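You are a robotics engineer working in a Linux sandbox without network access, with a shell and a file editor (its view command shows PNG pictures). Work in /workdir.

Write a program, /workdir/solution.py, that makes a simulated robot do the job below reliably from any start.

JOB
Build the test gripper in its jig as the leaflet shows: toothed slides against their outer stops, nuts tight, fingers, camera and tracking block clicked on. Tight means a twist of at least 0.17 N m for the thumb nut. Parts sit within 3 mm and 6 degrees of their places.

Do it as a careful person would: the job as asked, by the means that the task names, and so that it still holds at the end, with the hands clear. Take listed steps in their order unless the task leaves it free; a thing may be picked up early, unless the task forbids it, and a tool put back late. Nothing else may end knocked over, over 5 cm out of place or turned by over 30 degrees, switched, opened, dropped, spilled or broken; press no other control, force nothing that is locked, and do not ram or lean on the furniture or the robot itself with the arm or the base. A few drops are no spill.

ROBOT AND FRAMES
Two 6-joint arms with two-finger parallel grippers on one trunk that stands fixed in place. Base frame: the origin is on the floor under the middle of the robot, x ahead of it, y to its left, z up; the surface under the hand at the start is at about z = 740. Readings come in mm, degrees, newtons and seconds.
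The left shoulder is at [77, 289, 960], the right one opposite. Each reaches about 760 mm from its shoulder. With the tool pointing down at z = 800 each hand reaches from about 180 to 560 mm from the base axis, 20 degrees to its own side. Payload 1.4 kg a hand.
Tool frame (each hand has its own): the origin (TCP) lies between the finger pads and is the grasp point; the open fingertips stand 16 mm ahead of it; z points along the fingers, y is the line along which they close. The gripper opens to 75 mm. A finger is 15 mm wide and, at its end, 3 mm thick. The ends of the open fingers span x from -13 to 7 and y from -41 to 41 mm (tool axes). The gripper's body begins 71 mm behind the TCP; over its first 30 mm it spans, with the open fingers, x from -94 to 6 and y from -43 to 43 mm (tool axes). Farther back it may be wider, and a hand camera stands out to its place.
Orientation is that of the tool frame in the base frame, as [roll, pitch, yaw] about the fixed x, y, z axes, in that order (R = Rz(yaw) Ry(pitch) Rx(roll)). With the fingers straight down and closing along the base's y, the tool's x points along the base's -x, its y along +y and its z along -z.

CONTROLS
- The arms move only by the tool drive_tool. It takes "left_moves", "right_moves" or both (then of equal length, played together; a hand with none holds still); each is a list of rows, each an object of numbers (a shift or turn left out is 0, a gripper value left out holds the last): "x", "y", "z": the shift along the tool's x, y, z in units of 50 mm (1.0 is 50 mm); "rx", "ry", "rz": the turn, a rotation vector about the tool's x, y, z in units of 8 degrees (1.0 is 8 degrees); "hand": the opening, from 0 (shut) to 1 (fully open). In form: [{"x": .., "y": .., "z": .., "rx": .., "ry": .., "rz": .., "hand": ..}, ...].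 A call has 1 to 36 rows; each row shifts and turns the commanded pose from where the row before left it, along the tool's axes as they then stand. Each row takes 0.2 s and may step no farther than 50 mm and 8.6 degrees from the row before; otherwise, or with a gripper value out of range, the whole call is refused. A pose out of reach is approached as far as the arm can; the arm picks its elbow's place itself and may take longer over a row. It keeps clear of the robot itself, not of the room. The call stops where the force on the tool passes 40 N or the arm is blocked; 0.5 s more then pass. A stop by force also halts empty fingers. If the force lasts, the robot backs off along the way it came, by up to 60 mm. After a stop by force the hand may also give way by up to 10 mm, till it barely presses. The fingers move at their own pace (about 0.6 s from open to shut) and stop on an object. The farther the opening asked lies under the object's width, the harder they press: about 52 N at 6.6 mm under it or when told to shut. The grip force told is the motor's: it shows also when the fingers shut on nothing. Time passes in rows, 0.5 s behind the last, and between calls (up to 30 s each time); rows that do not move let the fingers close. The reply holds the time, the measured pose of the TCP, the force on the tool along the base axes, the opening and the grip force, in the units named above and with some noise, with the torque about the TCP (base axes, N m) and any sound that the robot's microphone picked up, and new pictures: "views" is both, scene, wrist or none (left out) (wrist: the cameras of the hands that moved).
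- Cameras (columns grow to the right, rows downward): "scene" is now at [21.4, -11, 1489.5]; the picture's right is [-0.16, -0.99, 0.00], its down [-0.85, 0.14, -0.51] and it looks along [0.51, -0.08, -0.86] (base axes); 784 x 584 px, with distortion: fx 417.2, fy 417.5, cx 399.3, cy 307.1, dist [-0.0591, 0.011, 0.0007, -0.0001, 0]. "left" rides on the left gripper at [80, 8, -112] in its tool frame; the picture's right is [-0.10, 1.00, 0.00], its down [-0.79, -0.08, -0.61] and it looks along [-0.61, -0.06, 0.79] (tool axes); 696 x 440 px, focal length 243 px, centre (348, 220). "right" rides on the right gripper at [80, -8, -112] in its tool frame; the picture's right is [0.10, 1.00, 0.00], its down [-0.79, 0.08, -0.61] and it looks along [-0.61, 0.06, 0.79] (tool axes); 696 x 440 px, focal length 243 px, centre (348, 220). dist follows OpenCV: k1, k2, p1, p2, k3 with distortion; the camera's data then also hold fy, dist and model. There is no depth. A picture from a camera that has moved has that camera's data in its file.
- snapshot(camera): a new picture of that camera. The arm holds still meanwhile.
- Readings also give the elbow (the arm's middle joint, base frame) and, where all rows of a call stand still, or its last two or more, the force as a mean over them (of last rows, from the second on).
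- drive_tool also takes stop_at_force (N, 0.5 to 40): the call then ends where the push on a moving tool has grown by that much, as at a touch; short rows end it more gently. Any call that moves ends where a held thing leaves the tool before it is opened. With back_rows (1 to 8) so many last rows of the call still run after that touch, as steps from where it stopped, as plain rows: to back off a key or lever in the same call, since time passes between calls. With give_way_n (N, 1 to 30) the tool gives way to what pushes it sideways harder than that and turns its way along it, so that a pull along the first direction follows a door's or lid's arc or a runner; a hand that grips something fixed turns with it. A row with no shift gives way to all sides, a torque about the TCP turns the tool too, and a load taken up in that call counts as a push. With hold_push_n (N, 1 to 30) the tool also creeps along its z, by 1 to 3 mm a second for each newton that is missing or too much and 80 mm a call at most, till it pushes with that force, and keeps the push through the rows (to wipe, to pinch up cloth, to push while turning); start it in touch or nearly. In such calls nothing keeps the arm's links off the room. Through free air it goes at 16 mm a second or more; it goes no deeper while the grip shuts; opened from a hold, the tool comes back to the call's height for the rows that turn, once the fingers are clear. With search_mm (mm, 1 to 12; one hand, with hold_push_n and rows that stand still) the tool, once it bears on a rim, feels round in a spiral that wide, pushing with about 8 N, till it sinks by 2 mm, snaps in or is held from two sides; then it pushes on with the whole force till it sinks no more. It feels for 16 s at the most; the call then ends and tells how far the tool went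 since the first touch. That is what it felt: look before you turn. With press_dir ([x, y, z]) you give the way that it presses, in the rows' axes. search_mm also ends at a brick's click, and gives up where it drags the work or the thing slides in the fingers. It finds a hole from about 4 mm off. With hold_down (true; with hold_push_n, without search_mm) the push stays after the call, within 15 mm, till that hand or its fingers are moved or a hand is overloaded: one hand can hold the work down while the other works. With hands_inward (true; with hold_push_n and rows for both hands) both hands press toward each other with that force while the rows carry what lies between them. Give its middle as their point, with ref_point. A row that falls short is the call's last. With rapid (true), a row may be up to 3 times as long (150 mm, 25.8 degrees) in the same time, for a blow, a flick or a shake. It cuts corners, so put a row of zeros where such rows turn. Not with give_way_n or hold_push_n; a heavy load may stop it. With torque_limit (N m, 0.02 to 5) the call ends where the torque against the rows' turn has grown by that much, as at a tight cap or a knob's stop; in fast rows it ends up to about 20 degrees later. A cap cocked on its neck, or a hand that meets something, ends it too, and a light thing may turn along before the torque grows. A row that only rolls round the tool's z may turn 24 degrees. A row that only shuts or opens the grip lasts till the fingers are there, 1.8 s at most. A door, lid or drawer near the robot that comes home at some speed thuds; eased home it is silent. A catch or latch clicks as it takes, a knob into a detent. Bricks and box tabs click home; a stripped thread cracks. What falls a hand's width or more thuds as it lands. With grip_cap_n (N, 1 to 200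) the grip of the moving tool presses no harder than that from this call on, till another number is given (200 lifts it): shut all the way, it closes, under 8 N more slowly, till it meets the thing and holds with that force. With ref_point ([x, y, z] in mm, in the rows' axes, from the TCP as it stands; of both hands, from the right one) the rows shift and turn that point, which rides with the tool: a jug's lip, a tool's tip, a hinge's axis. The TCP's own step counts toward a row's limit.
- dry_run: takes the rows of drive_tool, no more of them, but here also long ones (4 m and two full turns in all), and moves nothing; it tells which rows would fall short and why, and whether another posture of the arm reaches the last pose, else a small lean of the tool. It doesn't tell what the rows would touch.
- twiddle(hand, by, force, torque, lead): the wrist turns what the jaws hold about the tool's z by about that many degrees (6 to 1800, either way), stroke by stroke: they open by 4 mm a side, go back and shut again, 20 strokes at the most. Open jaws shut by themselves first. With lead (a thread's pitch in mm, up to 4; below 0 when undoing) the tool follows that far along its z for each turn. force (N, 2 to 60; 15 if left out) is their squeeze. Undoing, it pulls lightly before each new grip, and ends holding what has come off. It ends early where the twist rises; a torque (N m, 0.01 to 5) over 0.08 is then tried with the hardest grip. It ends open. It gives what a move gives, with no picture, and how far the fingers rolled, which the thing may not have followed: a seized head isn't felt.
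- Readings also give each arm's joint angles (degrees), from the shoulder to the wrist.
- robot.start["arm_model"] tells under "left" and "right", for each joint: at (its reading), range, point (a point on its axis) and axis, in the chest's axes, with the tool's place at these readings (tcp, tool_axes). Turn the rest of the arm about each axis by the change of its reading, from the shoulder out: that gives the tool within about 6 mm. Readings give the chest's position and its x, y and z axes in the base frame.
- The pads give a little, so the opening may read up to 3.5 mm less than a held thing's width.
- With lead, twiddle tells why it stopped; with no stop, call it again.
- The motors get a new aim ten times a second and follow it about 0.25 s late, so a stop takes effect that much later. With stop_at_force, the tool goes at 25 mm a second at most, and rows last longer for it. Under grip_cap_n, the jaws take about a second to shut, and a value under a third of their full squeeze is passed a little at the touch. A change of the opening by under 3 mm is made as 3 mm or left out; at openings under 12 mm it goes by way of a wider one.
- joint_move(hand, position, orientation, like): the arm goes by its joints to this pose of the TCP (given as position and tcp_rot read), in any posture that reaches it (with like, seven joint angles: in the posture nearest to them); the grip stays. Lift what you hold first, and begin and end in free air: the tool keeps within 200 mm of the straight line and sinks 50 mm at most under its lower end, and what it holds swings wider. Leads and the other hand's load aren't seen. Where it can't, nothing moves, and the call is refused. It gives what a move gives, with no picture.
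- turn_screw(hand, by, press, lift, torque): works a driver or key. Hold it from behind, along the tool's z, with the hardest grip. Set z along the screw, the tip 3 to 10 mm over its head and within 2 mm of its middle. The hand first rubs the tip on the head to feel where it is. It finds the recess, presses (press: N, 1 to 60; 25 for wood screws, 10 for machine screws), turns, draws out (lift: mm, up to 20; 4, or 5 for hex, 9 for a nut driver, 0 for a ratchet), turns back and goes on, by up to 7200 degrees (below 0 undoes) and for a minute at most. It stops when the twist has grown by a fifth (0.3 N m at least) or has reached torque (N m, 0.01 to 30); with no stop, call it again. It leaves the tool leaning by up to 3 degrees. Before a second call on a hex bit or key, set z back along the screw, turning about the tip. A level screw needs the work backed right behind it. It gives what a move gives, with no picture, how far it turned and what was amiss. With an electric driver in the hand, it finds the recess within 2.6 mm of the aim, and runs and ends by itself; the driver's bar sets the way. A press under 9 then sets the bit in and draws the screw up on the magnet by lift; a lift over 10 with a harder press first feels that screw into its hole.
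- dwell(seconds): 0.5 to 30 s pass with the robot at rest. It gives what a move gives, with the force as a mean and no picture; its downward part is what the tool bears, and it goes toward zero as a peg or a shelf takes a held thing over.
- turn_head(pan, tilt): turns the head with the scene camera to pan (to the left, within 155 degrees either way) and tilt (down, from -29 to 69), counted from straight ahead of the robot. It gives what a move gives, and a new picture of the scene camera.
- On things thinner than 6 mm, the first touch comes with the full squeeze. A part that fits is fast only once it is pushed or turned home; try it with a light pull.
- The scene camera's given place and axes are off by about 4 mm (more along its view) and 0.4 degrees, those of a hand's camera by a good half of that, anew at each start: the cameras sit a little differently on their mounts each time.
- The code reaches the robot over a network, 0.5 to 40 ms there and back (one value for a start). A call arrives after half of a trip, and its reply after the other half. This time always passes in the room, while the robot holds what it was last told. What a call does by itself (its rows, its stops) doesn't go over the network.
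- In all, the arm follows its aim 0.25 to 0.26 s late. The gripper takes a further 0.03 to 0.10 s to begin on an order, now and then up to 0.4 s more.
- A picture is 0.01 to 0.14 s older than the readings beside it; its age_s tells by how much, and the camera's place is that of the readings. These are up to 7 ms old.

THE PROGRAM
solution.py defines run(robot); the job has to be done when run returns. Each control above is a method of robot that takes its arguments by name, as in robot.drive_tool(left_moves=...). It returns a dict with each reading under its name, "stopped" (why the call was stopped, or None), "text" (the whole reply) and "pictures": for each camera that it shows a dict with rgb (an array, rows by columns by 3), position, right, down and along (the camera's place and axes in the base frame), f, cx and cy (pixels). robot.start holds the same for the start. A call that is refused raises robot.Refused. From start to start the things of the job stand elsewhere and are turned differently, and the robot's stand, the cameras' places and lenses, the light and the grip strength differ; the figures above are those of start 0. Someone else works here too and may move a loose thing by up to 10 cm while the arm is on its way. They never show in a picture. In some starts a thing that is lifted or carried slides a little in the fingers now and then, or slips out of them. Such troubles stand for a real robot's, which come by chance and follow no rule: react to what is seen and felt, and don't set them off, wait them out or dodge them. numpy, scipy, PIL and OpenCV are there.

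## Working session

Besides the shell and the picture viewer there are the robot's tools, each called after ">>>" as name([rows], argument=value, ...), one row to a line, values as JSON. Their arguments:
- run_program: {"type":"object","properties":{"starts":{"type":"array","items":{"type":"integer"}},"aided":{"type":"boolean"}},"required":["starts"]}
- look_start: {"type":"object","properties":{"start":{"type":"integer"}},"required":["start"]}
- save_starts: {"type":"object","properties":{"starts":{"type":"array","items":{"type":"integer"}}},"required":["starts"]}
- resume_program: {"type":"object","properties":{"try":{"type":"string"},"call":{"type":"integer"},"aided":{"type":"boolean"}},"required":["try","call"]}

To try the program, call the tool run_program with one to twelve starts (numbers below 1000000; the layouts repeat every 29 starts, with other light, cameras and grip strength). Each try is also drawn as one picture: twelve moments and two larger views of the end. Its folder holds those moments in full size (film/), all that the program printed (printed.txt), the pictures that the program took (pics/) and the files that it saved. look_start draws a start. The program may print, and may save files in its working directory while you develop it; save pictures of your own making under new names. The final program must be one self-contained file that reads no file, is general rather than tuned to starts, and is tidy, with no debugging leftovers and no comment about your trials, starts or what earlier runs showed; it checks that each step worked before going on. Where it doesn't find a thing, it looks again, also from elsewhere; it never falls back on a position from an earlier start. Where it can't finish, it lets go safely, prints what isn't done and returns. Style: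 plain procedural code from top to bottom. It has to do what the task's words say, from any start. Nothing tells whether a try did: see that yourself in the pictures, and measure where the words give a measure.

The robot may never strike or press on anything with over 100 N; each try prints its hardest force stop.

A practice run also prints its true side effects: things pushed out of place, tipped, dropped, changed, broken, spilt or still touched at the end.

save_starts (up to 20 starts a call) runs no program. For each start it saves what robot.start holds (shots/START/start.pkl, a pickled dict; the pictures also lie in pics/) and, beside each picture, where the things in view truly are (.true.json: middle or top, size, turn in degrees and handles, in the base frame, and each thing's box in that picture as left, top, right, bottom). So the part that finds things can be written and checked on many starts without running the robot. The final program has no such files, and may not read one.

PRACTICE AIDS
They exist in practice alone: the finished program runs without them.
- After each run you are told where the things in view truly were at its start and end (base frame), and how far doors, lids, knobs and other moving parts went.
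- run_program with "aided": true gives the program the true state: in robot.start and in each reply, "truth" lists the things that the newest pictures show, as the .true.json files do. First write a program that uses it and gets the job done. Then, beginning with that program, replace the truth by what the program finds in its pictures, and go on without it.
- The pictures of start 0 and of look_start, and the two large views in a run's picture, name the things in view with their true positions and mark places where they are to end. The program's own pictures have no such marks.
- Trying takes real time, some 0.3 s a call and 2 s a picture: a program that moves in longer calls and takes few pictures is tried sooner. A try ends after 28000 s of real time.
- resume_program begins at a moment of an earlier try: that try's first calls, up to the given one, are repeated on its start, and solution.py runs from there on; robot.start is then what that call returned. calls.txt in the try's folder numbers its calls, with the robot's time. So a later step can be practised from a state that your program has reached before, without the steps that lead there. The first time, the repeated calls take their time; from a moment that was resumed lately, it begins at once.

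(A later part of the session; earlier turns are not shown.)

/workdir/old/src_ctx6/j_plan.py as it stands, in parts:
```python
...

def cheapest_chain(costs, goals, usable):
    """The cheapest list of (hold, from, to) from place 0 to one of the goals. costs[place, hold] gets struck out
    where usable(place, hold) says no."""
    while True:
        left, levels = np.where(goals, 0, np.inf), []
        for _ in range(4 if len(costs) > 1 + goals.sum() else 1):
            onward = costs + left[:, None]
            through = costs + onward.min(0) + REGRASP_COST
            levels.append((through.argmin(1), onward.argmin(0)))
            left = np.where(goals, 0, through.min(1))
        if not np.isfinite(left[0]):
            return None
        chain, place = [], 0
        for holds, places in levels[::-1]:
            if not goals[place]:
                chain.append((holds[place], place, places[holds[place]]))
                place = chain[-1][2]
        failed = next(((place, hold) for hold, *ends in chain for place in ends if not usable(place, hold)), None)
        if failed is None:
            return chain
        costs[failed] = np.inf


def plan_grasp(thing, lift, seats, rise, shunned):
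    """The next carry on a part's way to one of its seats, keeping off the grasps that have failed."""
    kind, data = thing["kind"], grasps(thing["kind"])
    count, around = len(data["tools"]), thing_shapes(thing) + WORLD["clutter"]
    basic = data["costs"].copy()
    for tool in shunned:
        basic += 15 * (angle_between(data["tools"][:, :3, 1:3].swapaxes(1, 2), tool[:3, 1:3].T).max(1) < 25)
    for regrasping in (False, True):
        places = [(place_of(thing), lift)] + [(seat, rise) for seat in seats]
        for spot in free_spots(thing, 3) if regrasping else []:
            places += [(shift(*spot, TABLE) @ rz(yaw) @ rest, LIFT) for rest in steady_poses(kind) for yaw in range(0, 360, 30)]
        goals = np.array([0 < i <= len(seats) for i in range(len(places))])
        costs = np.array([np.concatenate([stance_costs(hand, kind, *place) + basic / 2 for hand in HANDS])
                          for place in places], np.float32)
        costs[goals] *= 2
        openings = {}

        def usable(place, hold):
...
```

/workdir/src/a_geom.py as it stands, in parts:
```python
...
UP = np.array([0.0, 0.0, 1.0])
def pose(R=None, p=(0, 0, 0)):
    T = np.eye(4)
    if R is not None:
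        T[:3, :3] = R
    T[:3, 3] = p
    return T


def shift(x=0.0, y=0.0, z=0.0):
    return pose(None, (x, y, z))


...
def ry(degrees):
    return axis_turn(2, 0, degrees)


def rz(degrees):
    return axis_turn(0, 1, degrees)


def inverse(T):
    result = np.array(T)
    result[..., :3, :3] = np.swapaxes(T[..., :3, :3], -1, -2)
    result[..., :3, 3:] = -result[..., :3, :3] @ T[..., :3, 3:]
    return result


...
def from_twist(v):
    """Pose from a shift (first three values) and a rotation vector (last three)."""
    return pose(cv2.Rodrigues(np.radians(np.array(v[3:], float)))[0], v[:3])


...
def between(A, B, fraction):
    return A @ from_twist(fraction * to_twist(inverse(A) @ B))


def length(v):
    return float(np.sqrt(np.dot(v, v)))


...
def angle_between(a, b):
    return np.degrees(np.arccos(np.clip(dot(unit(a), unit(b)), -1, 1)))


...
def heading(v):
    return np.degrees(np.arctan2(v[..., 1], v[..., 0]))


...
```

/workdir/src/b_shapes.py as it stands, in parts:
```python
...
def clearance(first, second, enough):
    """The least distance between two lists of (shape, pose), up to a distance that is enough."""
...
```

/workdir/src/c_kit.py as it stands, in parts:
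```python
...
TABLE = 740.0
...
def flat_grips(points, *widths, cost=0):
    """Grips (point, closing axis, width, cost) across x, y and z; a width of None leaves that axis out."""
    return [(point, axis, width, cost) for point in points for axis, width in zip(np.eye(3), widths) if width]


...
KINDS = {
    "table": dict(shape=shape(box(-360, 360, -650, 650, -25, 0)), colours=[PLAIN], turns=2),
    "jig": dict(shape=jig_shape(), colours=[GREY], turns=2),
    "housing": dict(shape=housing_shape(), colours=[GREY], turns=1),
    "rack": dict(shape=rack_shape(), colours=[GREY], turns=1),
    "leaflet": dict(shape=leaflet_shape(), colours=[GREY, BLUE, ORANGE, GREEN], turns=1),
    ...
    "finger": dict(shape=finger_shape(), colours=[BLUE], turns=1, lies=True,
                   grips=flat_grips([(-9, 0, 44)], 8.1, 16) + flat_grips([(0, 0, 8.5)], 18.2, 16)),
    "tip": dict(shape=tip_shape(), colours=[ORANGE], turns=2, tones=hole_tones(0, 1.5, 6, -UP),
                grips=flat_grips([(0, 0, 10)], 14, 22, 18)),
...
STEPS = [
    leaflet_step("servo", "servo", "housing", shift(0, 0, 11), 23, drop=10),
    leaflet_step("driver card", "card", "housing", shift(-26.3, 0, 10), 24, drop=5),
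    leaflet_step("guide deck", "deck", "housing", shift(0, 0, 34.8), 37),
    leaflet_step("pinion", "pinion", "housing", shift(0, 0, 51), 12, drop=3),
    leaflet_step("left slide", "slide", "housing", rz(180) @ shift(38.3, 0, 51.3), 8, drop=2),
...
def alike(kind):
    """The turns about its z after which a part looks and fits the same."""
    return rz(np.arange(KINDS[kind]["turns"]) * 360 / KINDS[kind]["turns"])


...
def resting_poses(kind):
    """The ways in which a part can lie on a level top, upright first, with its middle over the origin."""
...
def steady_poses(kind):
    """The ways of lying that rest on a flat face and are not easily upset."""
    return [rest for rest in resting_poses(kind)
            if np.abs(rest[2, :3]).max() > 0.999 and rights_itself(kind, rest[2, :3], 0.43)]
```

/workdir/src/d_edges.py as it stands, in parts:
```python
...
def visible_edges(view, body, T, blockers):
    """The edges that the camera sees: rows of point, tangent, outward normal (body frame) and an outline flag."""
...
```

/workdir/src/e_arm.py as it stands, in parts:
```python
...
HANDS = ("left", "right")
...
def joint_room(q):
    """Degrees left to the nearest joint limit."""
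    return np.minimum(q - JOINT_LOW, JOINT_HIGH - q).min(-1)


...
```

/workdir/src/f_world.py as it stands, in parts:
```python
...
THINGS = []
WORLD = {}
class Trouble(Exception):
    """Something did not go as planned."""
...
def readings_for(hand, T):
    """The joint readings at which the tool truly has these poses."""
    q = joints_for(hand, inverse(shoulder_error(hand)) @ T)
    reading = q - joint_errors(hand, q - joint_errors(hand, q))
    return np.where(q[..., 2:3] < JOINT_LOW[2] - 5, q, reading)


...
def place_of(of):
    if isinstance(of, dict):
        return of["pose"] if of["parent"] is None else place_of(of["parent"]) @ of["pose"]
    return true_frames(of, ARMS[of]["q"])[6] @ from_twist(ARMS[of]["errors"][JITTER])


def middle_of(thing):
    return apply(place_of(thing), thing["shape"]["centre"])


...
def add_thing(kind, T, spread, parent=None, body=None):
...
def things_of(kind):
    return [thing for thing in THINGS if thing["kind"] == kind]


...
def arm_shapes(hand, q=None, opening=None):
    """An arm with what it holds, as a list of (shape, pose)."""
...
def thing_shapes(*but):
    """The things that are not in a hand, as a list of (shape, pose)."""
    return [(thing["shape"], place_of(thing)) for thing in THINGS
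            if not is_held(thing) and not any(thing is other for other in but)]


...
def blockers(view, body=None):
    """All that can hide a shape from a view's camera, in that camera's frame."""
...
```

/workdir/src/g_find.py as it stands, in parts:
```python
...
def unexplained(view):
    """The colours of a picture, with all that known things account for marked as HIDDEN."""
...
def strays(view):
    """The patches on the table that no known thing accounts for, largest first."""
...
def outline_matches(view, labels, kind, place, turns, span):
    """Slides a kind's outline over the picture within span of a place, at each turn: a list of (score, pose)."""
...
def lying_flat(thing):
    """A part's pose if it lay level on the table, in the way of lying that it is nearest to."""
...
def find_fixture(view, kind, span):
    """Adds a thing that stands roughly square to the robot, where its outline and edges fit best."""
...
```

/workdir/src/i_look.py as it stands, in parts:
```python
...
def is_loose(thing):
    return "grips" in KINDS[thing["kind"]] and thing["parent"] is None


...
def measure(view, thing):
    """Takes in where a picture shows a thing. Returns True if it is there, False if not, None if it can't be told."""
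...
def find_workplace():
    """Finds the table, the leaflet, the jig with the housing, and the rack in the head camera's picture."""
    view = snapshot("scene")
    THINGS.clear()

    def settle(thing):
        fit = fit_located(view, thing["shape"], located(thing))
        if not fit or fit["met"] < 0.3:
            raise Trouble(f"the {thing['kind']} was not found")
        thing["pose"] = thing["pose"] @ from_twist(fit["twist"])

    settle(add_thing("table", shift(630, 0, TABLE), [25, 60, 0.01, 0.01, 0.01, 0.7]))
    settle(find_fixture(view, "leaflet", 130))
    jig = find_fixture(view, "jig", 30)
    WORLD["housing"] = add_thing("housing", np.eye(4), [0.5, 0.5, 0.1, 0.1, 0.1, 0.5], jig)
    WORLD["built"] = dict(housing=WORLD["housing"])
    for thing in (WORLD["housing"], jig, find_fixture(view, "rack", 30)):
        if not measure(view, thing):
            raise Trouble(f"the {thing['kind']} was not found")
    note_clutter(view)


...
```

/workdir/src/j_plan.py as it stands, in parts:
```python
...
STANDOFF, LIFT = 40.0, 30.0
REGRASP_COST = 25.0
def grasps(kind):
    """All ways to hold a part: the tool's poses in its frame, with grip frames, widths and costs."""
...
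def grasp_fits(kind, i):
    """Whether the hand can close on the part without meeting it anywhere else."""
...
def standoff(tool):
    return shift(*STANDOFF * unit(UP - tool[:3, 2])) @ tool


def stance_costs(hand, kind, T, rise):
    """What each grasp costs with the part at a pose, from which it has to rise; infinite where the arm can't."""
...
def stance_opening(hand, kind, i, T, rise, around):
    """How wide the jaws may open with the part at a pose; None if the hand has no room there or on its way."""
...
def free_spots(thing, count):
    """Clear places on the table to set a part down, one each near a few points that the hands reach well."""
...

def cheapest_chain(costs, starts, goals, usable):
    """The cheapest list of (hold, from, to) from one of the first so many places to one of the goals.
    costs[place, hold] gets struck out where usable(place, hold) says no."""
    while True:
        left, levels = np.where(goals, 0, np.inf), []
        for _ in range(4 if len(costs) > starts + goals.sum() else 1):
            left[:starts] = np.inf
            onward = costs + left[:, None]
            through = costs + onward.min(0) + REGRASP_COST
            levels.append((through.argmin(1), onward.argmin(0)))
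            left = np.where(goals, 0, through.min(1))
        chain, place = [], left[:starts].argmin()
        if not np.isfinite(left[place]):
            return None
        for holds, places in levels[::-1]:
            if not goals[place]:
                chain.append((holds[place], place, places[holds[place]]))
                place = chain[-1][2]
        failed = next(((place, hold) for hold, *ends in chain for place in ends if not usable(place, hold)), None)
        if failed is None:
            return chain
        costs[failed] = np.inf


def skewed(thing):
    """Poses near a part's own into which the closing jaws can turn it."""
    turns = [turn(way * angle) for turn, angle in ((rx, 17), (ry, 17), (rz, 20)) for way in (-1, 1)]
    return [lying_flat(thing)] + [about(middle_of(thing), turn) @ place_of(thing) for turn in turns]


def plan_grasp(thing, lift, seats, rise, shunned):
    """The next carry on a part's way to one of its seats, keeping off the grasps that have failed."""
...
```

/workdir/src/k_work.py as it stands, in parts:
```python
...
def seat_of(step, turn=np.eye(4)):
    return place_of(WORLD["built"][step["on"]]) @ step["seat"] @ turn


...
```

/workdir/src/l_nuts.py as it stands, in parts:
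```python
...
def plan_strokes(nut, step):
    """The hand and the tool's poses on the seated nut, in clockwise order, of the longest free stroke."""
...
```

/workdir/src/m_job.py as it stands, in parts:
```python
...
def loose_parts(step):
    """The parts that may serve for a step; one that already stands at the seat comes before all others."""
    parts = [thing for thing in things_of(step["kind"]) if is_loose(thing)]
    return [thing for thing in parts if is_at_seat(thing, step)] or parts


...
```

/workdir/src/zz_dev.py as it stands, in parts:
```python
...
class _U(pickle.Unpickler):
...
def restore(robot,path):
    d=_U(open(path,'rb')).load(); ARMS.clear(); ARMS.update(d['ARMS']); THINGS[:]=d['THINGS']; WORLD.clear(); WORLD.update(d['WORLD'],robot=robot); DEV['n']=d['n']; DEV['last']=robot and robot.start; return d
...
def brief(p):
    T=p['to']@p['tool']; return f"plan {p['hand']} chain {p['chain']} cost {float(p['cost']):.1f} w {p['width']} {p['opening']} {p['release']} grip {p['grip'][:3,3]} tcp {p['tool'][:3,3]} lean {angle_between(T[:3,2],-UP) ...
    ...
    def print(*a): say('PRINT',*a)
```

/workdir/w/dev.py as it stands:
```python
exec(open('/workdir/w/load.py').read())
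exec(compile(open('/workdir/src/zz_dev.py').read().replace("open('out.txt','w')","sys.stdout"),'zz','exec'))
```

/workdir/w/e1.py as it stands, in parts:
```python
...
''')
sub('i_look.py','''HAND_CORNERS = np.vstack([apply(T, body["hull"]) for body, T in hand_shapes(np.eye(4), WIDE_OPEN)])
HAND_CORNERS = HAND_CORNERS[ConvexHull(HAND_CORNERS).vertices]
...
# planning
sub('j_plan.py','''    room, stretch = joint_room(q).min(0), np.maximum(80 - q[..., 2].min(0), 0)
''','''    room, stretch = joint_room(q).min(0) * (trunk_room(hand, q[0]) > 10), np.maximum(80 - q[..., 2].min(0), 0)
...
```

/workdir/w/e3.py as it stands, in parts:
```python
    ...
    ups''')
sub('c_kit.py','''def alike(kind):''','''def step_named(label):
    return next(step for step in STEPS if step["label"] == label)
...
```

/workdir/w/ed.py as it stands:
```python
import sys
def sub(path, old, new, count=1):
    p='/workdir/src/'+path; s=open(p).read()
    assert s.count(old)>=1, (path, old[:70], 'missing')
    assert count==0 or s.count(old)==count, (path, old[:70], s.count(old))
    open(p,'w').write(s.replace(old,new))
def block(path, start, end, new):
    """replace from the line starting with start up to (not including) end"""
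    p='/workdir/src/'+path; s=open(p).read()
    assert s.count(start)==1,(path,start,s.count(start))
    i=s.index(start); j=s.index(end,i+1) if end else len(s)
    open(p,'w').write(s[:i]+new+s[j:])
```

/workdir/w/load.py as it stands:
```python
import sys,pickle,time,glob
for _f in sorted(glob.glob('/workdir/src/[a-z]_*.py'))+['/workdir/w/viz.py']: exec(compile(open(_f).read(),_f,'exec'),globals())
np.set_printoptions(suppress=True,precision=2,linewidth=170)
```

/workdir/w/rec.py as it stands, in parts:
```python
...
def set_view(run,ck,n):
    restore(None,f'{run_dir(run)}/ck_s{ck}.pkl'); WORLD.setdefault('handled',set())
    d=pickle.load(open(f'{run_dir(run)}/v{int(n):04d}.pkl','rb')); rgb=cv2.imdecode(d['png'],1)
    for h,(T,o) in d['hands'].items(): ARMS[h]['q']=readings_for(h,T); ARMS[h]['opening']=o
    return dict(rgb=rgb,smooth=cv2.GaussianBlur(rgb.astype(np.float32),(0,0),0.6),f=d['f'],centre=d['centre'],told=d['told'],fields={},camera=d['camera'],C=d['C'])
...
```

View /workdir/w/b.png

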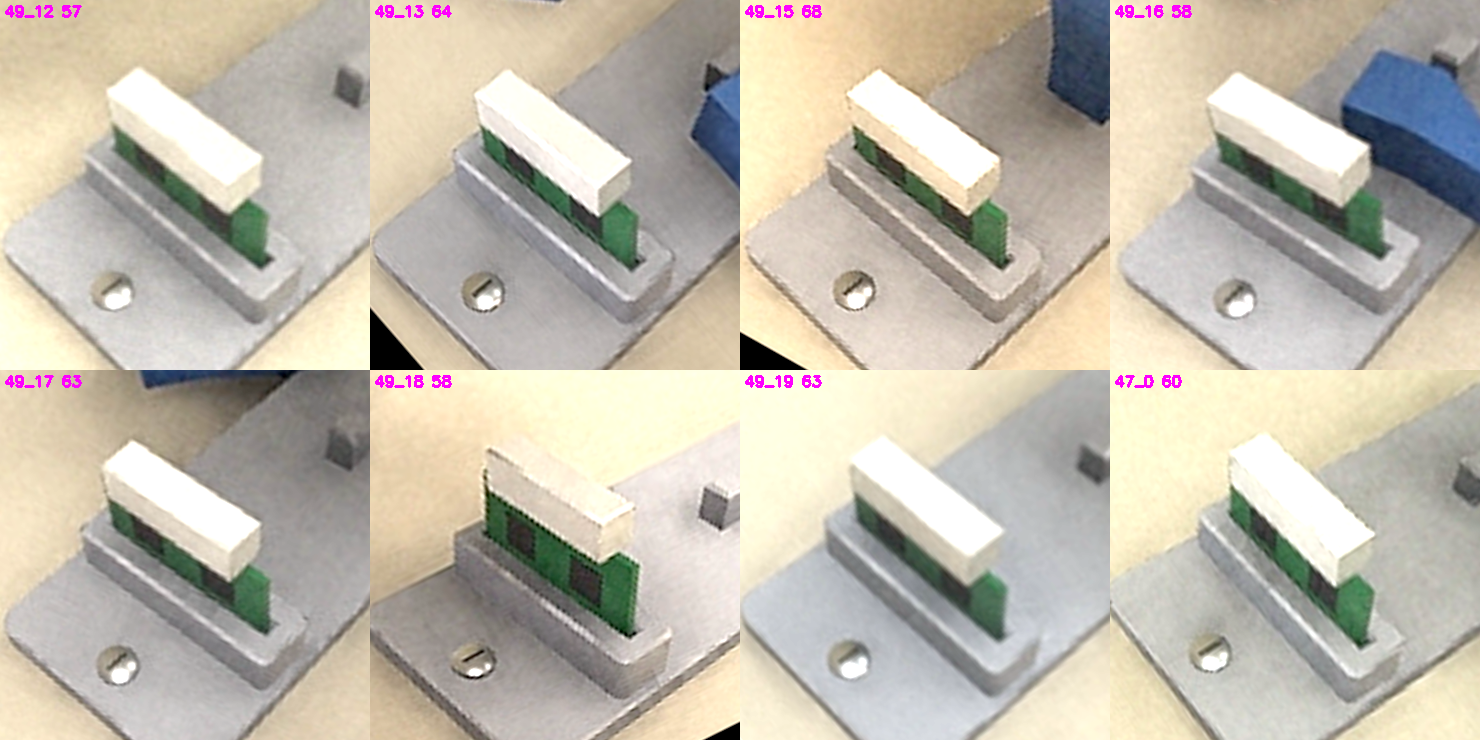

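```bash
cd /workdir; cat > w/t5.py <<'EOF'
exec(open('/workdir/w/rec.py').read().split("if __name__")[0])
v=set_view('49_14',1,139)
patch=min(strays(v),key=lambda p:length(p['place'][:2]-[355,107])); labels=unexplained(v)
rest=resting_poses('card')[1]; print(rest)
found = outline_matches(v, labels, 'card', patch["place"], rz(np.arange(0,360,10.))@rest, 20)
T=found[0][1]; print(T); body=KINDS['card']['shape']; Tc=inverse(v['C'])@T
print(len(visible_edges(v,body,Tc,[])),len(visible_edges(v,body,Tc,blockers(v))))
for b in blockers(v):
    n=len(visible_edges(v,body,Tc,[b]))
    if n<len(visible_edges(v,body,Tc,[])): print(n,next((k for k in KINDS if KINDS[k]['shape'] is b[0]),None),v['C']@b[1])
EOF
python3 w/t5.py
```

```text
[[  0.12   0.     0.99 -17.37]
 [  0.     1.     0.     0.  ]
 [ -0.99   0.     0.12   0.74]
 [  0.     0.     0.     1.  ]]
[[  0.12   0.     0.99 341.25]
 [  0.     1.     0.   105.49]
 [ -0.99   0.     0.12 740.74]
 [  0.     0.     0.     1.  ]]
113 0
0 table [[  1.    -0.     0.   658.22]
 [  0.     1.    -0.    83.73]
 [ -0.     0.     1.   749.32]
 [  0.     0.     0.     1.  ]]
```

```bash
cd /workdir/w && python3 - <<'EOF'
from ed import *
sub('i_look.py','''        if not fit or fit["met"] < 0.3:
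            raise Trouble(f"the {thing['kind']} was not found")
        thing["pose"] = thing["pose"] @ from_twist(fit["twist"])
''','''        if not fit or fit["met"] < 0.22:
            raise Trouble(f"the {thing['kind']} was not found")
        thing["pose"] = thing["pose"] @ from_twist(fit["twist"] * [1, 1, 0, 0, 0, 1])
''')
sub('i_look.py','''    for thing in (WORLD["housing"], jig, find_fixture(view, "rack", 30)):
        if not measure(view, thing):
            raise Trouble(f"the {thing['kind']} was not found")
''','''    for thing in (WORLD["housing"], jig):
        if not measure(view, thing):
            raise Trouble(f"the {thing['kind']} was not found")
    rack = find_fixture(view, "rack", 30)
    if not measure(view, rack):
        settle(rack)
''')
EOF
cd /workdir; cat > w/t1.py <<'EOF'
exec(open('/workdir/w/dev.py').read())
def fix():
    WORLD.setdefault('handled',set())
    for t in THINGS:
        if t['kind'] in ('table','leaflet'):
            t['pose']=shift(*t['pose'][:2,3],TABLE)@rz(heading(t['pose'][:3,0]))
for a in sys.argv[1:]:
    run,k=a.split(':'); restore(None,f'runs/{run}/ck_s{k}.pkl'); step=STEPS[int(k)]
    print(a,step['label'],'table z',things_of('table')[0]['pose'][2,3].round(1),'housing',place_of(WORLD['housing'])[:3,3].round()); fix()
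    for t in loose_parts(step):
        seats=list(shift(z=step["drop"]) @ seat_of(step, alike(step["kind"])))
        t0=time.time()
        try:
            p=plan_grasp(t,30,seats,step['entry']+25-step['drop'],[]); print('  ',middle_of(t).round(),brief(p))
        except Trouble as e: print('  ',middle_of(t).round(),e)
        print('   time',round(time.time()-t0,1))
EOF
python3 w/t1.py 049_start12:14 049_start13:7 049_start16:6 049_start14:1
```

```text
049_start12:14 right fingertip table z 733.8 housing [497. -74. 740.]
   [583. -30. 749.] no way was found to grasp the tip
   time 2.1
049_start13:7 far thumb nut table z 747.4 housing [546. -72. 740.]
   [ 428. -103.  748.] plan right chain 1 cost 12.2 w 25 43 43 grip [ 0.   0.  11.5] tcp [-5.81 -5.81 18.96] lean 40 q [23. 46. 83.  9. 85. -9.]
   time 0.5
   [ 359. -170.  748.] plan right chain 1 cost 12.2 w 25 43 43 grip [ 0.   0.  11.5] tcp [ 0.   -8.22 18.96] lean 40 q [23. 46. 83.  9. 85. -9.]
   time 0.3
049_start16:6 cover table z 744.7 housing [ 497. -119.  740.]
   [733.  88. 748.] plan left chain 1 cost 44.8 w 20.0 38.0 38.0 grip [ 0. 38.  2.] tcp [ 0.94 49.07 20.91] lean 46 q [ 52.  51.  75.  19. 118.  46.]
   time 2.3
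049_start14:1 driver card table z 749.3 housing [547.  77. 740.]
   [ 616. -114.  763.] plan right chain 1 cost 48.1 w 30 48 42 grip [ 2.  0. 35.] tcp [14.15 -4.91 40.64] lean 60 q [ 32.  60.  77. -10.  58. -19.]
   time 1.0
```

```bash
cd /workdir; python3 - <<'EOF'
import json,glob
for k in (15,1):
    seen={}
    for f in sorted(glob.glob(f'/workdir/shots/{k}/pics/*.true.json')):
        d=json.load(open(f)); print(f[-20:],list(d.keys()),len(d['things']))
        for t in d['things']: seen[(t['name'],tuple(t['centre']))]=t
    for t in seen.values():
        if t['name'] in('gripper finger','wrist camera','gripper housing','tennis ball','driver card','toothed slide','servo motor'): print({a:b for a,b in t.items() if a not in('box',)})
import collections
for k in range(29):
    names=collections.Counter(); seen=set()
    for f in glob.glob(f'/workdir/shots/{k}/pics/*.true.json'):
        for t in json.load(open(f))['things']: seen.add((t['name'],tuple(t['centre'])))
    print(k,len(seen),'housing' if any(n=='gripper housing' for n,c in seen) else '-',end='; ')
EOF
ls runs/*/ck_s0.pkl | tr '\n' ' '
```

```text
s/000_left.true.json ['time_s', 'things'] 16
/000_right.true.json ['time_s', 'things'] 16
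/000_scene.true.json ['time_s', 'things'] 16
{'name': 'servo motor', 'centre': [291.0, 112.0, 766.0], 'size': [40.0, 22.0, 53.0], 'yaw': 127.0, 'tilt': 0, 'foot_top_z': [740.0, 793.0]}
{'name': 'driver card', 'centre': [565.0, -114.0, 762.0], 'size': [8.0, 40.0, 35.0], 'yaw': -90.0, 'tilt': 3, 'foot_top_z': [745.0, 780.0]}
{'name': 'toothed slide', 'centre': [384.0, -112.0, 753.0], 'size': [58.0, 28.0, 26.0], 'yaw': -99.0, 'tilt': 0, 'foot_top_z': [740.0, 766.0]}
{'name': 'toothed slide', 'centre': [389.0, -330.0, 753.0], 'size': [58.0, 28.0, 26.0], 'yaw': -7.0, 'tilt': 0, 'foot_top_z': [740.0, 766.0]}
{'name': 'gripper finger', 'centre': [565.0, -168.0, 772.0], 'size': [22.0, 16.0, 54.0], 'yaw': -90.0, 'tilt': 0, 'foot_top_z': [745.0, 799.0]}
{'name': 'gripper finger', 'centre': [584.0, -242.0, 753.0], 'size': [22.0, 16.0, 54.0], 'yaw': 1.0, 'tilt': 90, 'foot_top_z': [745.0, 761.0]}
{'name': 'wrist camera', 'centre': [365.0, -189.0, 752.0], 'size': [24.0, 24.0, 30.0], 'yaw': 163.0, 'tilt': 90, 'foot_top_z': [740.0, 764.0]}
{'name': 'gripper housing', 'centre': [495.0, 80.0, 779.0], 'size': [168.0, 96.0, 66.0], 'yaw': -90.0, 'tilt': 0, 'foot_top_z': [746.0, 812.0]}
s/000_left.true.json ['time_s', 'things'] 16
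/000_right.true.json ['time_s', 'things'] 16
/000_scene.true.json ['time_s', 'things'] 16
{'name': 'servo motor', 'centre': [469.0, 337.0, 766.0], 'size': [40.0, 22.0, 53.0], 'yaw': 31.0, 'tilt': 0, 'foot_top_z': [740.0, 793.0]}
{'name': 'driver card', 'centre': [565.0, -164.0, 762.0], 'size': [8.0, 40.0, 35.0], 'yaw': -90.0, 'tilt': 3, 'foot_top_z': [745.0, 780.0]}
{'name': 'toothed slide', 'centre': [308.0, -115.0, 753.0], 'size': [58.0, 28.0, 26.0], 'yaw': 87.0, 'tilt': 0, 'foot_top_z': [740.0, 766.0]}
{'name': 'toothed slide', 'centre': [389.0, -154.0, 753.0], 'size': [58.0, 28.0, 26.0], 'yaw': -72.0, 'tilt': 0, 'foot_top_z': [740.0, 766.0]}
{'name': 'gripper finger', 'centre': [656.0, -189.0, 748.0], 'size': [22.0, 16.0, 54.0], 'yaw': -105.0, 'tilt': 90, 'foot_top_z': [740.0, 756.0]}
{'name': 'gripper finger', 'centre': [603.0, -277.0, 751.0], 'size': [22.0, 16.0, 54.0], 'yaw': 89.0, 'tilt': 98, 'foot_top_z': [740.0, 763.0]}
{'name': 'wrist camera', 'centre': [495.0, -158.0, 752.0], 'size': [24.0, 24.0, 30.0], 'yaw': 62.0, 'tilt': 90, 'foot_top_z': [740.0, 764.0]}
{'name': 'gripper housing', 'centre': [495.0, 30.0, 779.0], 'size': [168.0, 96.0, 66.0], 'yaw': -90.0, 'tilt': 0, 'foot_top_z': [746.0, 812.0]}
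0 16 -; 1 16 housing; 2 16 housing; 3 16 -; 4 16 housing; 5 16 -; 6 16 -; 7 16 -; 8 16 -; 9 16 -; 10 16 housing; 11 16 housing; 12 16 housing; 13 16 -; 14 16 housing; 15 16 housing; 16 16 -; 17 16 -; 18 16 housing; 19 16 housing; 20 16 housing; 21 16 housing; 22 16 -; 23 16 housing; 24 16 housing; 25 16 -; 26 16 housing; 27 16 housing; 28 16 housing; runs/047_start0/ck_s0.pkl runs/047_start1/ck_s0.pkl runs/047_start2/ck_s0.pkl runs/047_start3/ck_s0.pkl runs/047_start4/ck_s0.pkl runs/047_start5/ck_s0.pkl runs/047_start6/ck_s0.pkl runs/047_start7/ck_s0.pkl runs/049_start12/ck_s0.pkl runs/049_start13/ck_s0.pkl runs/049_start14/ck_s0.pkl runs/049_start15/ck_s0.pkl runs/049_start16/ck_s0.pkl runs/049_start17/ck_s0.pkl runs/049_start18/ck_s0.pkl runs/049_start19/ck_s0.pkl 
```

```bash
cd /workdir; cat > w/feas.py <<'EOF'
"""feas.py RUNDIR... : plans the whole job offline from the stock checkpoint"""
exec(open('/workdir/w/dev.py').read())
def fix():
    WORLD.setdefault('handled',set())
    for t in THINGS:
        if t['kind'] in ('table','leaflet'):
            t['pose']=shift(*t['pose'][:2,3],TABLE)@rz(heading(t['pose'][:3,0]))
def q3(p,T): return readings_for(p['hand'],T@p['tool'])[2]
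if __name__=='__main__':
  for run in sys.argv[1:]:
    restore(None,f'runs/{run}/ck_s0.pkl'); fix(); out=[]; t0=time.time()
    for step in STEPS:
        txt=''
        for _ in range(5):
            seats=list(shift(z=step["drop"]) @ seat_of(step, alike(step["kind"]))); plans=[]
            for t in loose_parts(step):
                with contextlib.suppress(Trouble): plans.append((plan_grasp(t,LIFT,seats,step['entry']+25-step['drop'],[]),t))
            if not plans:
                txt+='FAIL'+str([middle_of(t)[:2].round().tolist() for t in loose_parts(step)]); t=(loose_parts(step) or [add_thing(step['kind'],np.eye(4),[1]*6)])[0]; break
            p,t=min(plans,key=lambda pair: pair[0]["cost"] + REGRASP_COST * pair[0]["chain"])
            txt+=f"{p['hand'][0]}{float(p['cost']):.0f}"
            if p['seat'] is not None:
                if q3(p,p['to'])<60: txt+=f"(q{q3(p,p['to']):.0f})"
                break
            t['pose']=p['to']; txt+='>'
        t['parent']=WORLD['built'][step['on']]; t['pose']=step['seat']; WORLD['built'][step['label']]=t
        if step['kind']=='nut':
            try: h,tools=plan_strokes(t,step); txt+=f'/{h[0]}{len(tools)}'
            except Trouble: txt+='/NOSTROKE'
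        out.append(step['kind'][:3]+':'+txt)
    for h in HANDS:
        f=WORLD['built'][h+' finger']
        try: plan_grasp(f,0,[place_of(f)],0,[])
        except Trouble: out.append('NODRAW')
    print(run[-7:],place_of(WORLD['housing'])[:2,3].round().astype(int),' '.join(out),f'{time.time()-t0:.0f}s',flush=True)
EOF
(python3 w/feas.py 047_start{0..7} > w/f1.txt 2>&1 &  python3 w/feas.py 049_start{12..19} > w/f2.txt 2>&1; wait); cat w/f1.txt w/f2.txt
```

```text
_start0 [539 -76] ser:r20 car:r9 dec:l17 pin:r16 sli:r13 sli:r10 cov:r16 nut:r11/r13 nut:r4/r18 blo:l21 cam:r15 fin:r7>r23 fin:r7>l14>r9 tip:r26 tip:r27 9s
_start1 [491  32] ser:l8 car:r12 dec:l6 pin:l11 sli:l9 sli:r12 cov:l20 nut:l9/l14 nut:l3/l18 blo:l6>l3 cam:r1>r14 fin:r8>l5 fin:r18>r14>r9 tip:r21 tip:l29 10s
_start2 [542 -77] ser:l0>r5 car:r9 dec:r9 pin:l4>r12 sli:r12 sli:r15 cov:l28 nut:r10/r13 nut:r3/r18 blo:l1>l26(q54) cam:r1>r14 fin:r8>r10 fin:r9>l14>r6 tip:r17 tip:r10 12s
_start3 [485 -20] ser:r9 car:r9 dec:l9 pin:l14 sli:r13 sli:r14(q57) cov:l31 nut:r9/r13 nut:r3/r18 blo:l5 cam:r1>r14 fin:r8>l8 fin:r12>r5 tip:r17 tip:r21 11s
_start4 [498 -22] ser:l0>r5 car:r9 dec:r9 pin:r12 sli:r23 sli:r12 cov:l14 nut:r10/r12 nut:r4/r18 blo:l7 cam:r14 fin:r12>l9 fin:r15>r8 tip:l16 tip:r12 10s
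_start5 [533  27] ser:l0>l10 car:r16 dec:l12 pin:l13 sli:r32(q53) sli:r15 cov:FAIL[[686.0, 3.0]] nut:l12/l12 nut:l8/l18 blo:l11(q58) cam:r1>r14 fin:r73 fin:FAIL[[649.0, -390.0]] tip:l16 tip:r25 11s
_start6 [502  81] ser:l27 car:r30(q49) dec:l5 pin:l20 sli:l10 sli:l18 cov:l13 nut:l9/l15 nut:l2/l18 blo:l9>l3 cam:r14 fin:r25 fin:FAIL[[619.0, -46.0]] tip:l7 tip:FAIL[[684.0, -4.0]] 10s
_start7 [500  75] ser:l29 car:r25(q53) dec:l17 pin:l13 sli:l11 sli:r18 cov:l10 nut:l9/l14 nut:l2/l18 blo:l3 cam:FAIL[] fin:r3>r24 fin:r17>l9 tip:l7 tip:r20 4s
start12 [497 -74] ser:r7 car:r8 dec:r12 pin:r10 sli:r12 sli:r13 cov:l20 nut:r9/r14 nut:r2/r18 blo:r25(q49) cam:r1>r14 fin:r26 fin:r3>r14>r5 tip:r19 tip:FAIL[[584.0, -30.0]] 12s
start13 [547 -72] ser:l10>r7 car:r10 dec:l15 pin:r12 sli:r15 sli:r19 cov:r21 nut:r12/r12 nut:r6/r17 blo:r1>l15 cam:FAIL[] fin:r8>r23 fin:FAIL[[695.0, -316.0]] tip:r28 tip:r27 13s
start14 [546  76] ser:l17 car:r47 dec:l9 pin:FAIL[] sli:l23(q58) sli:FAIL[] cov:l30 nut:l12/l13 nut:l6/l18 blo:l7>l8 cam:r1>r15 fin:r7>l23 fin:r8>r14>l12 tip:l15 tip:r30(q39) 18s
start15 [506  76] ser:l15 car:r28(q51) dec:FAIL[[419.0, 256.0]] pin:l12 sli:r3>l7 sli:l14 cov:l19 nut:l9/l14 nut:l2/l18 blo:l19 cam:r1>r14 fin:r6>l4 fin:r40>r14>l9 tip:l24 tip:r21 10s
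start16 [ 496 -119] ser:r13 car:r7 dec:r8 pin:l3>r6 sli:r10 sli:r5 cov:l47 nut:r6/r16 nut:r2/r18 blo:l8>r10 cam:r14 fin:r25 fin:r9>r1 tip:r16 tip:r17 9s
start17 [500 -23] ser:l0>r5 car:r9 dec:r7 pin:l15 sli:l12 sli:r12 cov:l27 nut:r10/r12 nut:r3/r18 blo:l9 cam:r1>r14 fin:r13>l10 fin:FAIL[[616.0, -122.0]] tip:r21 tip:r20 10s
start18 [488 -19] ser:l11 car:r9 dec:l9 pin:r16 sli:l13 sli:r3>r10 cov:l12 nut:r9/r13 nut:r3/r18 blo:l9 cam:r1>r14 fin:r9>l23 fin:r3>r14>r6 tip:l15 tip:r10 8s
start19 [545 -28] ser:r13 car:r12 dec:l9 pin:r14 sli:r16 sli:r13 cov:l26 nut:r12/r11 nut:r9/r16 blo:l27(q48) cam:r15 fin:r23 fin:r8>l14>r11 tip:r23 tip:r23 8s
```

```bash
cd /workdir; cat > w/why.py <<'EOF'
"""why.py RUN:step:x:y"""
exec(open('/workdir/w/feas.py').read().split("if __name__")[0])
import collections
def nm(b): return next((k for k in KINDS if KINDS[k]['shape'] is b),'clutter')
def prepare(run,k,x,y):
    restore(None,f'runs/{run}/ck_s0.pkl'); fix()
    thing=min([t for t in THINGS if is_loose(t)],key=lambda t:length(middle_of(t)[:2]-[x,y]))
    for step in STEPS[:k]:
        t=([t for t in loose_parts(step) if t is not thing] or [add_thing(step['kind'],np.eye(4),[1]*6)])[0]
        t['parent']=WORLD['built'][step['on']]; t['pose']=step['seat']; WORLD['built'][step['label']]=t
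    return thing
if __name__=='__main__':
  for a in sys.argv[1:]:
    run,k,x,y=a.split(':'); thing=prepare(run,int(k),float(x),float(y)); kind=thing['kind']; data=grasps(kind); T0=place_of(thing)
    print(a,kind,'z-axis',T0[:3,2].round(2),'x-axis',T0[:3,0].round(2),'z',middle_of(thing)[2].round(),'housing',place_of(WORLD['housing'])[:2,3].round(),'rack',things_of('rack')[0]['pose'][:2,3].round())
    around=thing_shapes(thing)+WORLD['clutter']
    for name,Ts in (('own',[T0]),('skew',skewed(thing))):
      for hand in HANDS:
        n=[0,0,0]; why=collections.Counter()
        for T in Ts:
            c=stance_costs(hand,kind,T,LIFT); idx=np.flatnonzero(np.isfinite(c)); n[0]+=len(idx)
            for i in idx:
                if not grasp_fits(kind,i): continue
                n[1]+=1
                if stance_opening(hand,kind,i,T,LIFT,around+([(thing['shape'],T0)] if name=='skew' else [])): n[2]+=1; continue
                tool=T@data['tools'][i]; poses = [tool, between(tool, standoff(tool), 0.4), shift(z=LIFT / 2) @ tool, standoff(tool)]; rs=readings_for(hand,np.array(poses))
                if joint_room(rs).min()<2: why['limit']+=1; continue
                w=set()
                for q,m in zip(rs,(1.5,2.5,2.5,6)):
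                    w|={nm(p[0]) for p in around if clearance(arm_shapes(hand,q,data['widths'][i]+7)[-7:],[p],m)<m}
                why['+'.join(sorted(w)) or 'self']+=1
        print('  ',name,hand,n,why.most_common(5))
EOF
python3 w/why.py 047_start5:6:686:3 047_start5:12:649:-390 047_start6:12:619:-46 047_start6:14:684:-4 049_start12:14:584:-30 049_start13:12:695:-316 049_start17:12:616:-122
```

```text
047_start5:6:686:3 cover z-axis [0. 0. 1.] x-axis [ 0.06  1.   -0.  ] z 748.0 housing [533.  27.] rack [ 603. -222.]
   own left [9, 1, 0] [('deck+housing+jig+slide', 1)]
   own right [3, 1, 0] [('housing+jig', 1)]
   skew left [39, 11, 0] [('deck+housing+jig+slide', 2), ('deck+housing+jig+pinion+servo+slide', 2), ('self', 1), ('deck+housing+jig+pinion+slide+table', 1), ('deck+housing+pinion+slide', 1)]
   skew right [13, 6, 0] [('housing+jig', 1), ('housing+jig+table', 1), ('deck+housing+jig+pinion+servo+slide', 1), ('self', 1), ('deck+housing+jig+pinion+slide+table', 1)]
047_start5:12:649:-390 finger z-axis [ 0.99 -0.14 -0.  ] x-axis [0.14 0.99 0.  ] z 748.0 housing [533.  27.] rack [ 603. -222.]
   own left [0, 0, 0] []
   own right [4, 2, 0] [('table', 2)]
   skew left [0, 0, 0] []
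   skew right [23, 14, 6] [('table', 8)]
047_start6:12:619:-46 finger z-axis [ 0.48 -0.88 -0.  ] x-axis [0.88 0.48 0.  ] z 748.0 housing [502.  81.] rack [ 571. -170.]
   own left [0, 0, 0] []
   own right [0, 0, 0] []
   skew left [1, 1, 0] [('card+cover+deck+finger+housing+nut+slide', 1)]
   skew right [0, 0, 0] []
047_start6:14:684:-4 tip z-axis [-0. -0.  1.] x-axis [0.62 0.79 0.  ] z 749.0 housing [502.  81.] rack [ 571. -170.]
   own left [1, 1, 0] [('cover+deck+finger+housing+jig+nut+slide', 1)]
   own right [0, 0, 0] []
   skew left [2, 2, 0] [('cover+deck+finger+housing+jig+nut+slide', 1), ('cover+deck+finger+housing+jig+nut+pinion+servo+slide', 1)]
   skew right [1, 1, 0] [('rack', 1)]
049_start12:14:584:-30 tip z-axis [-0.  0.  1.] x-axis [ 0.39  0.92 -0.  ] z 749.0 housing [497. -74.] rack [ 566. -324.]
   own left [2, 2, 0] [('block+cover+deck+finger+slide+tip', 1), ('cover+deck+finger+slide+tip', 1)]
   own right [6, 6, 0] [('block+cover+deck+finger+slide+tip', 1), ('cover+deck+finger+slide+tip', 1), ('camera+cover+deck+finger+housing+jig+nut+slide', 1), ('camera+cover+deck+finger+housing+nut', 1), ('camera+nut+table', 1)]
   skew left [8, 8, 0] [('block+cover+deck+finger+slide+tip', 1), ('cover+deck+finger+slide+tip', 1), ('cover+deck+finger+nut+slide+table+tip', 1), ('finger+tip', 1), ('block+cover', 1)]
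   skew right [20, 20, 0] [('nut', 2), ('block+cover+deck+finger+slide+tip', 1), ('cover+deck+finger+slide+tip', 1), ('camera+cover+deck+finger+housing+jig+nut+slide', 1), ('camera+cover+deck+finger+housing+nut', 1)]
049_start13:12:695:-316 finger z-axis [0.84 0.55 0.  ] x-axis [-0.55  0.84  0.  ] z 748.0 housing [547. -72.] rack [ 614. -324.]
   own left [0, 0, 0] []
   own right [0, 0, 0] []
   skew left [0, 0, 0] []
   skew right [4, 3, 1] [('table', 2)]
049_start17:12:616:-122 finger z-axis [ 0.01  1.   -0.  ] x-axis [-1.    0.01 -0.  ] z 748.0 housing [500. -23.] rack [ 567. -273.]
   own left [0, 0, 0] []
   own right [0, 0, 0] []
   skew left [0, 0, 0] []
   skew right [5, 2, 0] [('table', 2)]
```

```bash
cd /workdir; grep -n "^def " src/a_geom.py | tr '\n' ' '; sed -n '/^def about/,/^def /p;/^def heading/,/^def /p;/^def shift/,/^def /p;/^def turn_onto/,/^def /p' src/a_geom.py
```

```text
23:def pose(R=None, p=(0, 0, 0)): 31:def shift(x=0.0, y=0.0, z=0.0): 35:def axis_turn(i, j, degrees): 44:def rx(degrees): 48:def ry(degrees): 52:def rz(degrees): 56:def inverse(T): 63:def apply(T, points): 69:def about(point, T): 74:def from_twist(v): 79:def from_twists(rows): 85:def to_twist(T): 94:def adjoint(T): 103:def turn_onto(a, b): 108:def between(A, B, fraction): 112:def length(v): 116:def dot(a, b): 120:def unit(v): 125:def cross(a, b): 129:def angle_between(a, b): 133:def gap(A, B): 139:def heading(v): 143:def wrap(degrees, period=360.0): 147:def thinned(count, most): def shift(x=0.0, y=0.0, z=0.0):
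    return pose(None, (x, y, z))


def axis_turn(i, j, degrees):
def about(point, T):
    """The motion T made about a point instead of the origin."""
    return pose(None, point) @ T @ pose(None, -np.asarray(point, float))


def from_twist(v):
def turn_onto(a, b):
    """The shortest turn that takes the direction a to b."""
    return pose(Rotation.align_vectors([b], [a])[0].as_matrix())


def between(A, B, fraction):
def heading(v):
    return np.degrees(np.arctan2(v[..., 1], v[..., 0]))


def wrap(degrees, period=360.0):
```

```bash
cd /workdir/w && python3 - <<'EOF'
from ed import *
block('j_plan.py','def cheapest_chain(',None,'''def cheapest_chain(costs, goals, usable):
    """The cheapest list of (hold, from, to) from the first place to one of the goals.
    costs[place, hold] gets struck out where usable(place, hold) says no."""
    while True:
        left, levels = np.where(goals, 0, np.inf), []
        for _ in range(1 if goals[1:].all() else 4):
            left[0] = np.inf
            onward = costs + left[:, None]
            through = costs + onward.min(0) + REGRASP_COST
            levels.append((through.argmin(1), onward.argmin(0)))
            left = np.where(goals, 0, through.min(1))
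        if not np.isfinite(left[0]):
            return None
        chain, place = [], 0
        for holds, places in levels[::-1]:
            if not goals[place]:
                chain.append((holds[place], place, places[holds[place]]))
                place = chain[-1][2]
        failed = next(((place, hold) for hold, *ends in chain for place in ends if not usable(place, hold)), None)
        if failed is None:
            return chain
        costs[failed] = np.inf


def grasp_costs(kind, shunned):
    """What each grasp costs in itself; those like the ones that have failed cost more."""
    data = grasps(kind)
    axes = data["tools"][:, :3, 1:3].swapaxes(1, 2)
    return data["costs"] + sum(15 * (angle_between(axes, tool[:3, 1:3].T).max(1) < 25) for tool in shunned)


def plan_grasp(thing, lift, seats, rise, shunned):
    """The next carry on a part's way to one of its seats; None if there is no way."""
    kind, data = thing["kind"], grasps(thing["kind"])
    count, around = len(data["tools"]), thing_shapes(thing) + WORLD["clutter"]
    for regrasping in (False, True):
        places = [(place_of(thing), lift)] + [(seat, rise) for seat in seats]
        for spot in free_spots(thing, 3) if regrasping else []:
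            places += [(shift(*spot, TABLE) @ rz(yaw) @ rest, LIFT) for rest in steady_poses(kind) for yaw in range(0, 360, 30)]
        goals = np.isin(np.arange(len(places)) - 1, range(len(seats)))
        costs = np.array([np.concatenate([stance_costs(hand, kind, *place) for hand in HANDS]) for place in places], np.float32)
        costs += np.tile(grasp_costs(kind, shunned), 2) / 2
        costs[goals] *= 2
        openings = {}

        def usable(place, hold):
            hand, i = HANDS[hold // count], hold % count
            if not grasp_fits(kind, i):
                costs[:, i::count] = np.inf
                return False
            if (place, hold) not in openings:
                openings[place, hold] = stance_opening(hand, kind, i, *places[place], around)
            return openings[place, hold] is not None

        chain = cheapest_chain(costs, goals, usable)
        if chain:
            hold, _, end = chain[0]
            i, cost = hold % count, costs[0, hold] + costs[end, hold]
            if regrasping or cost < REGRASP_COST + 10:
                return dict(thing=thing, hand=HANDS[hold // count], tool=data["tools"][i], grip=data["grips"][i],
                            width=data["widths"][i], opening=openings[0, hold], release=openings[end, hold], lift=lift,
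                            to=places[end][0], seat=end - 1 if goals[end] else None, cost=cost + REGRASP_COST * len(chain))
    return None


def plan_slanted_grasp(thing, lift, shunned, more_around=()):
    """A grasp that only serves to bring a part out of an awkward place; None if there is none."""
    kind, data = thing["kind"], grasps(thing["kind"])
    grips, around = place_of(thing) @ data["grips"], thing_shapes() + WORLD["clutter"] + list(more_around)
    pivots = pose(rz(heading(grips[:, :3, 1]))[:, :3, :3], grips[:, :3, 3])
    slants = list(itertools.product(range(-36, 37, 12), range(-24, 25, 8)))
    poses = np.array([pivots @ rz(yaw) @ ry(tilt) @ inverse(pivots) @ place_of(thing) for yaw, tilt in slants])
    costs = np.array([[stance_costs(hand, kind, T, lift) + (yaw / 8) ** 2 + (tilt / 5) ** 2 for hand in HANDS]
                      for T, (yaw, tilt) in zip(poses, slants)]) + grasp_costs(kind, shunned)
    for slant, side, i in zip(*np.unravel_index(np.argsort(costs, None)[:min(2000, np.isfinite(costs).sum())], costs.shape)):
        opening = grasp_fits(kind, i) and stance_opening(HANDS[side], kind, i, poses[slant, i], lift, around)
        if opening:
            return dict(thing=thing, hand=HANDS[side], tool=inverse(place_of(thing)) @ poses[slant, i] @ data["tools"][i],
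                        grip=data["grips"][i], width=data["widths"][i], opening=opening, lift=lift, to=None, seat=None,
                        cost=costs[slant, side, i])
    return None


''')
sub('c_kit.py','''grips=flat_grips([(-9, 0, 44)], 8.1, 16) + flat_grips([(0, 0, 8.5)], 18.2, 16)),''',
'''grips=flat_grips([(-9, 0, 44)], 8.1, 16) + flat_grips([(0, 0, 8.5)], 18.2, 16)
                   + flat_grips([(-7.5, 0, 27)], None, None, 54, cost=6)),''')
EOF
cd /workdir; sed -n 23,30p src/a_geom.py; python3 - <<'EOF'
s=open('/workdir/w/feas.py').read()
s=s.replace('''                with contextlib.suppress(Trouble): plans.append((plan_grasp(t,LIFT,seats,step['entry']+25-step['drop'],[]),t))
            if not plans:
''','''                p=plan_grasp(t,LIFT,seats,step['entry']+25-step['drop'],[])
                if p: plans.append((p,t))
            if not plans:
                ps=[p for p in (plan_slanted_grasp(t,LIFT,[]) for t in loose_parts(step)) if p]
                if ps:
                    p=ps[0]; t=p['thing']; U=place_of(t)@p['tool']; txt+=f"SLANT{p['hand'][0]}{p['cost']:.0f}[w{p['width']:.0f} skew{angle_between(p['tool'][:3,1],p['grip'][:3,1]):.0f} lean{angle_between(U[:3,2],-UP):.0f}]>"
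                    t['pose']=shift(*free_spots(t,1)[0]-middle_of(t)[:2])@lying_flat(t); continue
''')
s=s.replace('''key=lambda pair: pair[0]["cost"] + REGRASP_COST * pair[0]["chain"])''','''key=lambda pair: pair[0]["cost"])''').replace("{float(p['cost']):.0f}\"\n            if p['seat']","{float(p['cost'])%1000-25:.0f}\"\n            if p['seat']")
s=s.replace('''        try: plan_grasp(f,0,[place_of(f)],0,[])
        except Trouble: out.append('NODRAW')''','''        if not plan_grasp(f,0,[place_of(f)],0,[]): out.append('NODRAW')''')
open('/workdir/w/feas.py','w').write(s)
EOF
(python3 w/feas.py 047_start{5,6} 049_start15 > w/f1.txt 2>&1 &  python3 w/feas.py 049_start{12,13,17} > w/f2.txt 2>&1; wait); cat w/f1.txt w/f2.txt
```

```text
def pose(R=None, p=(0, 0, 0)):
    T = np.eye(4)
    if R is not None:
        T[:3, :3] = R
    T[:3, 3] = p
    return T


Traceback (most recent call last):
  File "/workdir/w/feas.py", line 20, in <module>
    ps=[p for p in (plan_slanted_grasp(t,LIFT,[]) for t in loose_parts(step)) if p]
                   ^^^^^^^^^^^^^^^^^^^^^^^^^^^^^^^^^^^^^^^^^^^^^^^^^^^^^^^^^^
  File "/workdir/w/feas.py", line 20, in <genexpr>
    ps=[p for p in (plan_slanted_grasp(t,LIFT,[]) for t in loose_parts(step)) if p]
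                    ~~~~~~~~~~~~~~~~~~^^^^^^^^^^^
  File "/workdir/src/j_plan.py", line 148, in plan_slanted_grasp
    pivots = pose(rz(heading(grips[:, :3, 1]))[:, :3, :3], grips[:, :3, 3])
  File "/workdir/src/a_geom.py", line 26, in pose
    T[:3, :3] = R
    ~^^^^^^^^
ValueError: could not broadcast input array from shape (6336,3,3) into shape (3,3)
Traceback (most recent call last):
  File "/workdir/w/feas.py", line 20, in <module>
    ps=[p for p in (plan_slanted_grasp(t,LIFT,[]) for t in loose_parts(step)) if p]
                   ^^^^^^^^^^^^^^^^^^^^^^^^^^^^^^^^^^^^^^^^^^^^^^^^^^^^^^^^^^
  File "/workdir/w/feas.py", line 20, in <genexpr>
    ps=[p for p in (plan_slanted_grasp(t,LIFT,[]) for t in loose_parts(step)) if p]
                    ~~~~~~~~~~~~~~~~~~^^^^^^^^^^^
  File "/workdir/src/j_plan.py", line 148, in plan_slanted_grasp
    pivots = pose(rz(heading(grips[:, :3, 1]))[:, :3, :3], grips[:, :3, 3])
  File "/workdir/src/a_geom.py", line 26, in pose
    T[:3, :3] = R
    ~^^^^^^^^
ValueError: could not broadcast input array from shape (864,3,3) into shape (3,3)
```

```bash
cd /workdir/w && python3 - <<'EOF'
from ed import *
sub('j_plan.py','''    pivots = pose(rz(heading(grips[:, :3, 1]))[:, :3, :3], grips[:, :3, 3])
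''','''    pivots = rz(heading(grips[:, :3, 1]))
    pivots[:, :, 3] = grips[:, :, 3]
''')
EOF
cd /workdir; (python3 w/feas.py 047_start{5,6} 049_start15 > w/f1.txt 2>&1 &  python3 w/feas.py 049_start{12,13,17} > w/f2.txt 2>&1; wait); cat w/f1.txt w/f2.txt
```

```text
_start5 [533  27] ser:l25>l10 car:r16 dec:l12 pin:l13 sli:r32(q53) sli:r15 cov:SLANTl60[w23 skew12 lean50]>l17 nut:l12/l12 nut:l8/l18 blo:l11(q58) cam:r26>r14 fin:r40>r23 fin:FAIL[[649.0, -390.0]] tip:l16 tip:r25 11s
_start6 [502  81] ser:l27 car:r30(q49) dec:l5 pin:l20 sli:l10 sli:l18 cov:l13 nut:l9/l15 nut:l2/l18 blo:l34>l3 cam:r14 fin:r25 fin:FAIL[[619.0, -46.0]] tip:l7 tip:SLANTr53[w22 skew36 lean50]>l13 8s
start15 [506  76] ser:l15 car:r28(q51) dec:SLANTl3[w54 skew0 lean0]>SLANTl3[w54 skew0 lean0]>SLANTl3[w54 skew0 lean0]>SLANTl3[w54 skew0 lean0]>SLANTl3[w54 skew0 lean0]> pin:l12 sli:r28>l7 sli:l14 cov:l19 nut:l9/l14 nut:l2/l18 blo:l19 cam:r26>r14 fin:r31>l4 fin:r90>r39>l9 tip:l24 tip:r21 12s
start12 [497 -74] ser:r7 car:r8 dec:r12 pin:r10 sli:r12 sli:r13 cov:l20 nut:r9/r14 nut:r2/r18 blo:r25(q49) cam:r26>r14 fin:r26 fin:r53>r39>r5 tip:r19 tip:SLANTl21[w14 skew24 lean40]>r7 10s
start13 [547 -72] ser:l35>r7 car:r10 dec:l15 pin:r12 sli:r15 sli:r19 cov:r21 nut:r12/r12 nut:r6/r17 blo:r26>l15 cam:FAIL[] fin:r33>r23 fin:FAIL[[695.0, -316.0]] tip:r28 tip:r27 12s
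start17 [500 -23] ser:l25>r5 car:r9 dec:r7 pin:l15 sli:l12 sli:r12 cov:l27 nut:r10/r12 nut:r3/r18 blo:l9 cam:r26>r14 fin:r38>l10 fin:SLANTr20[w18 skew12 lean30]>r53>r39>r7 tip:r21 tip:r20 9s
```

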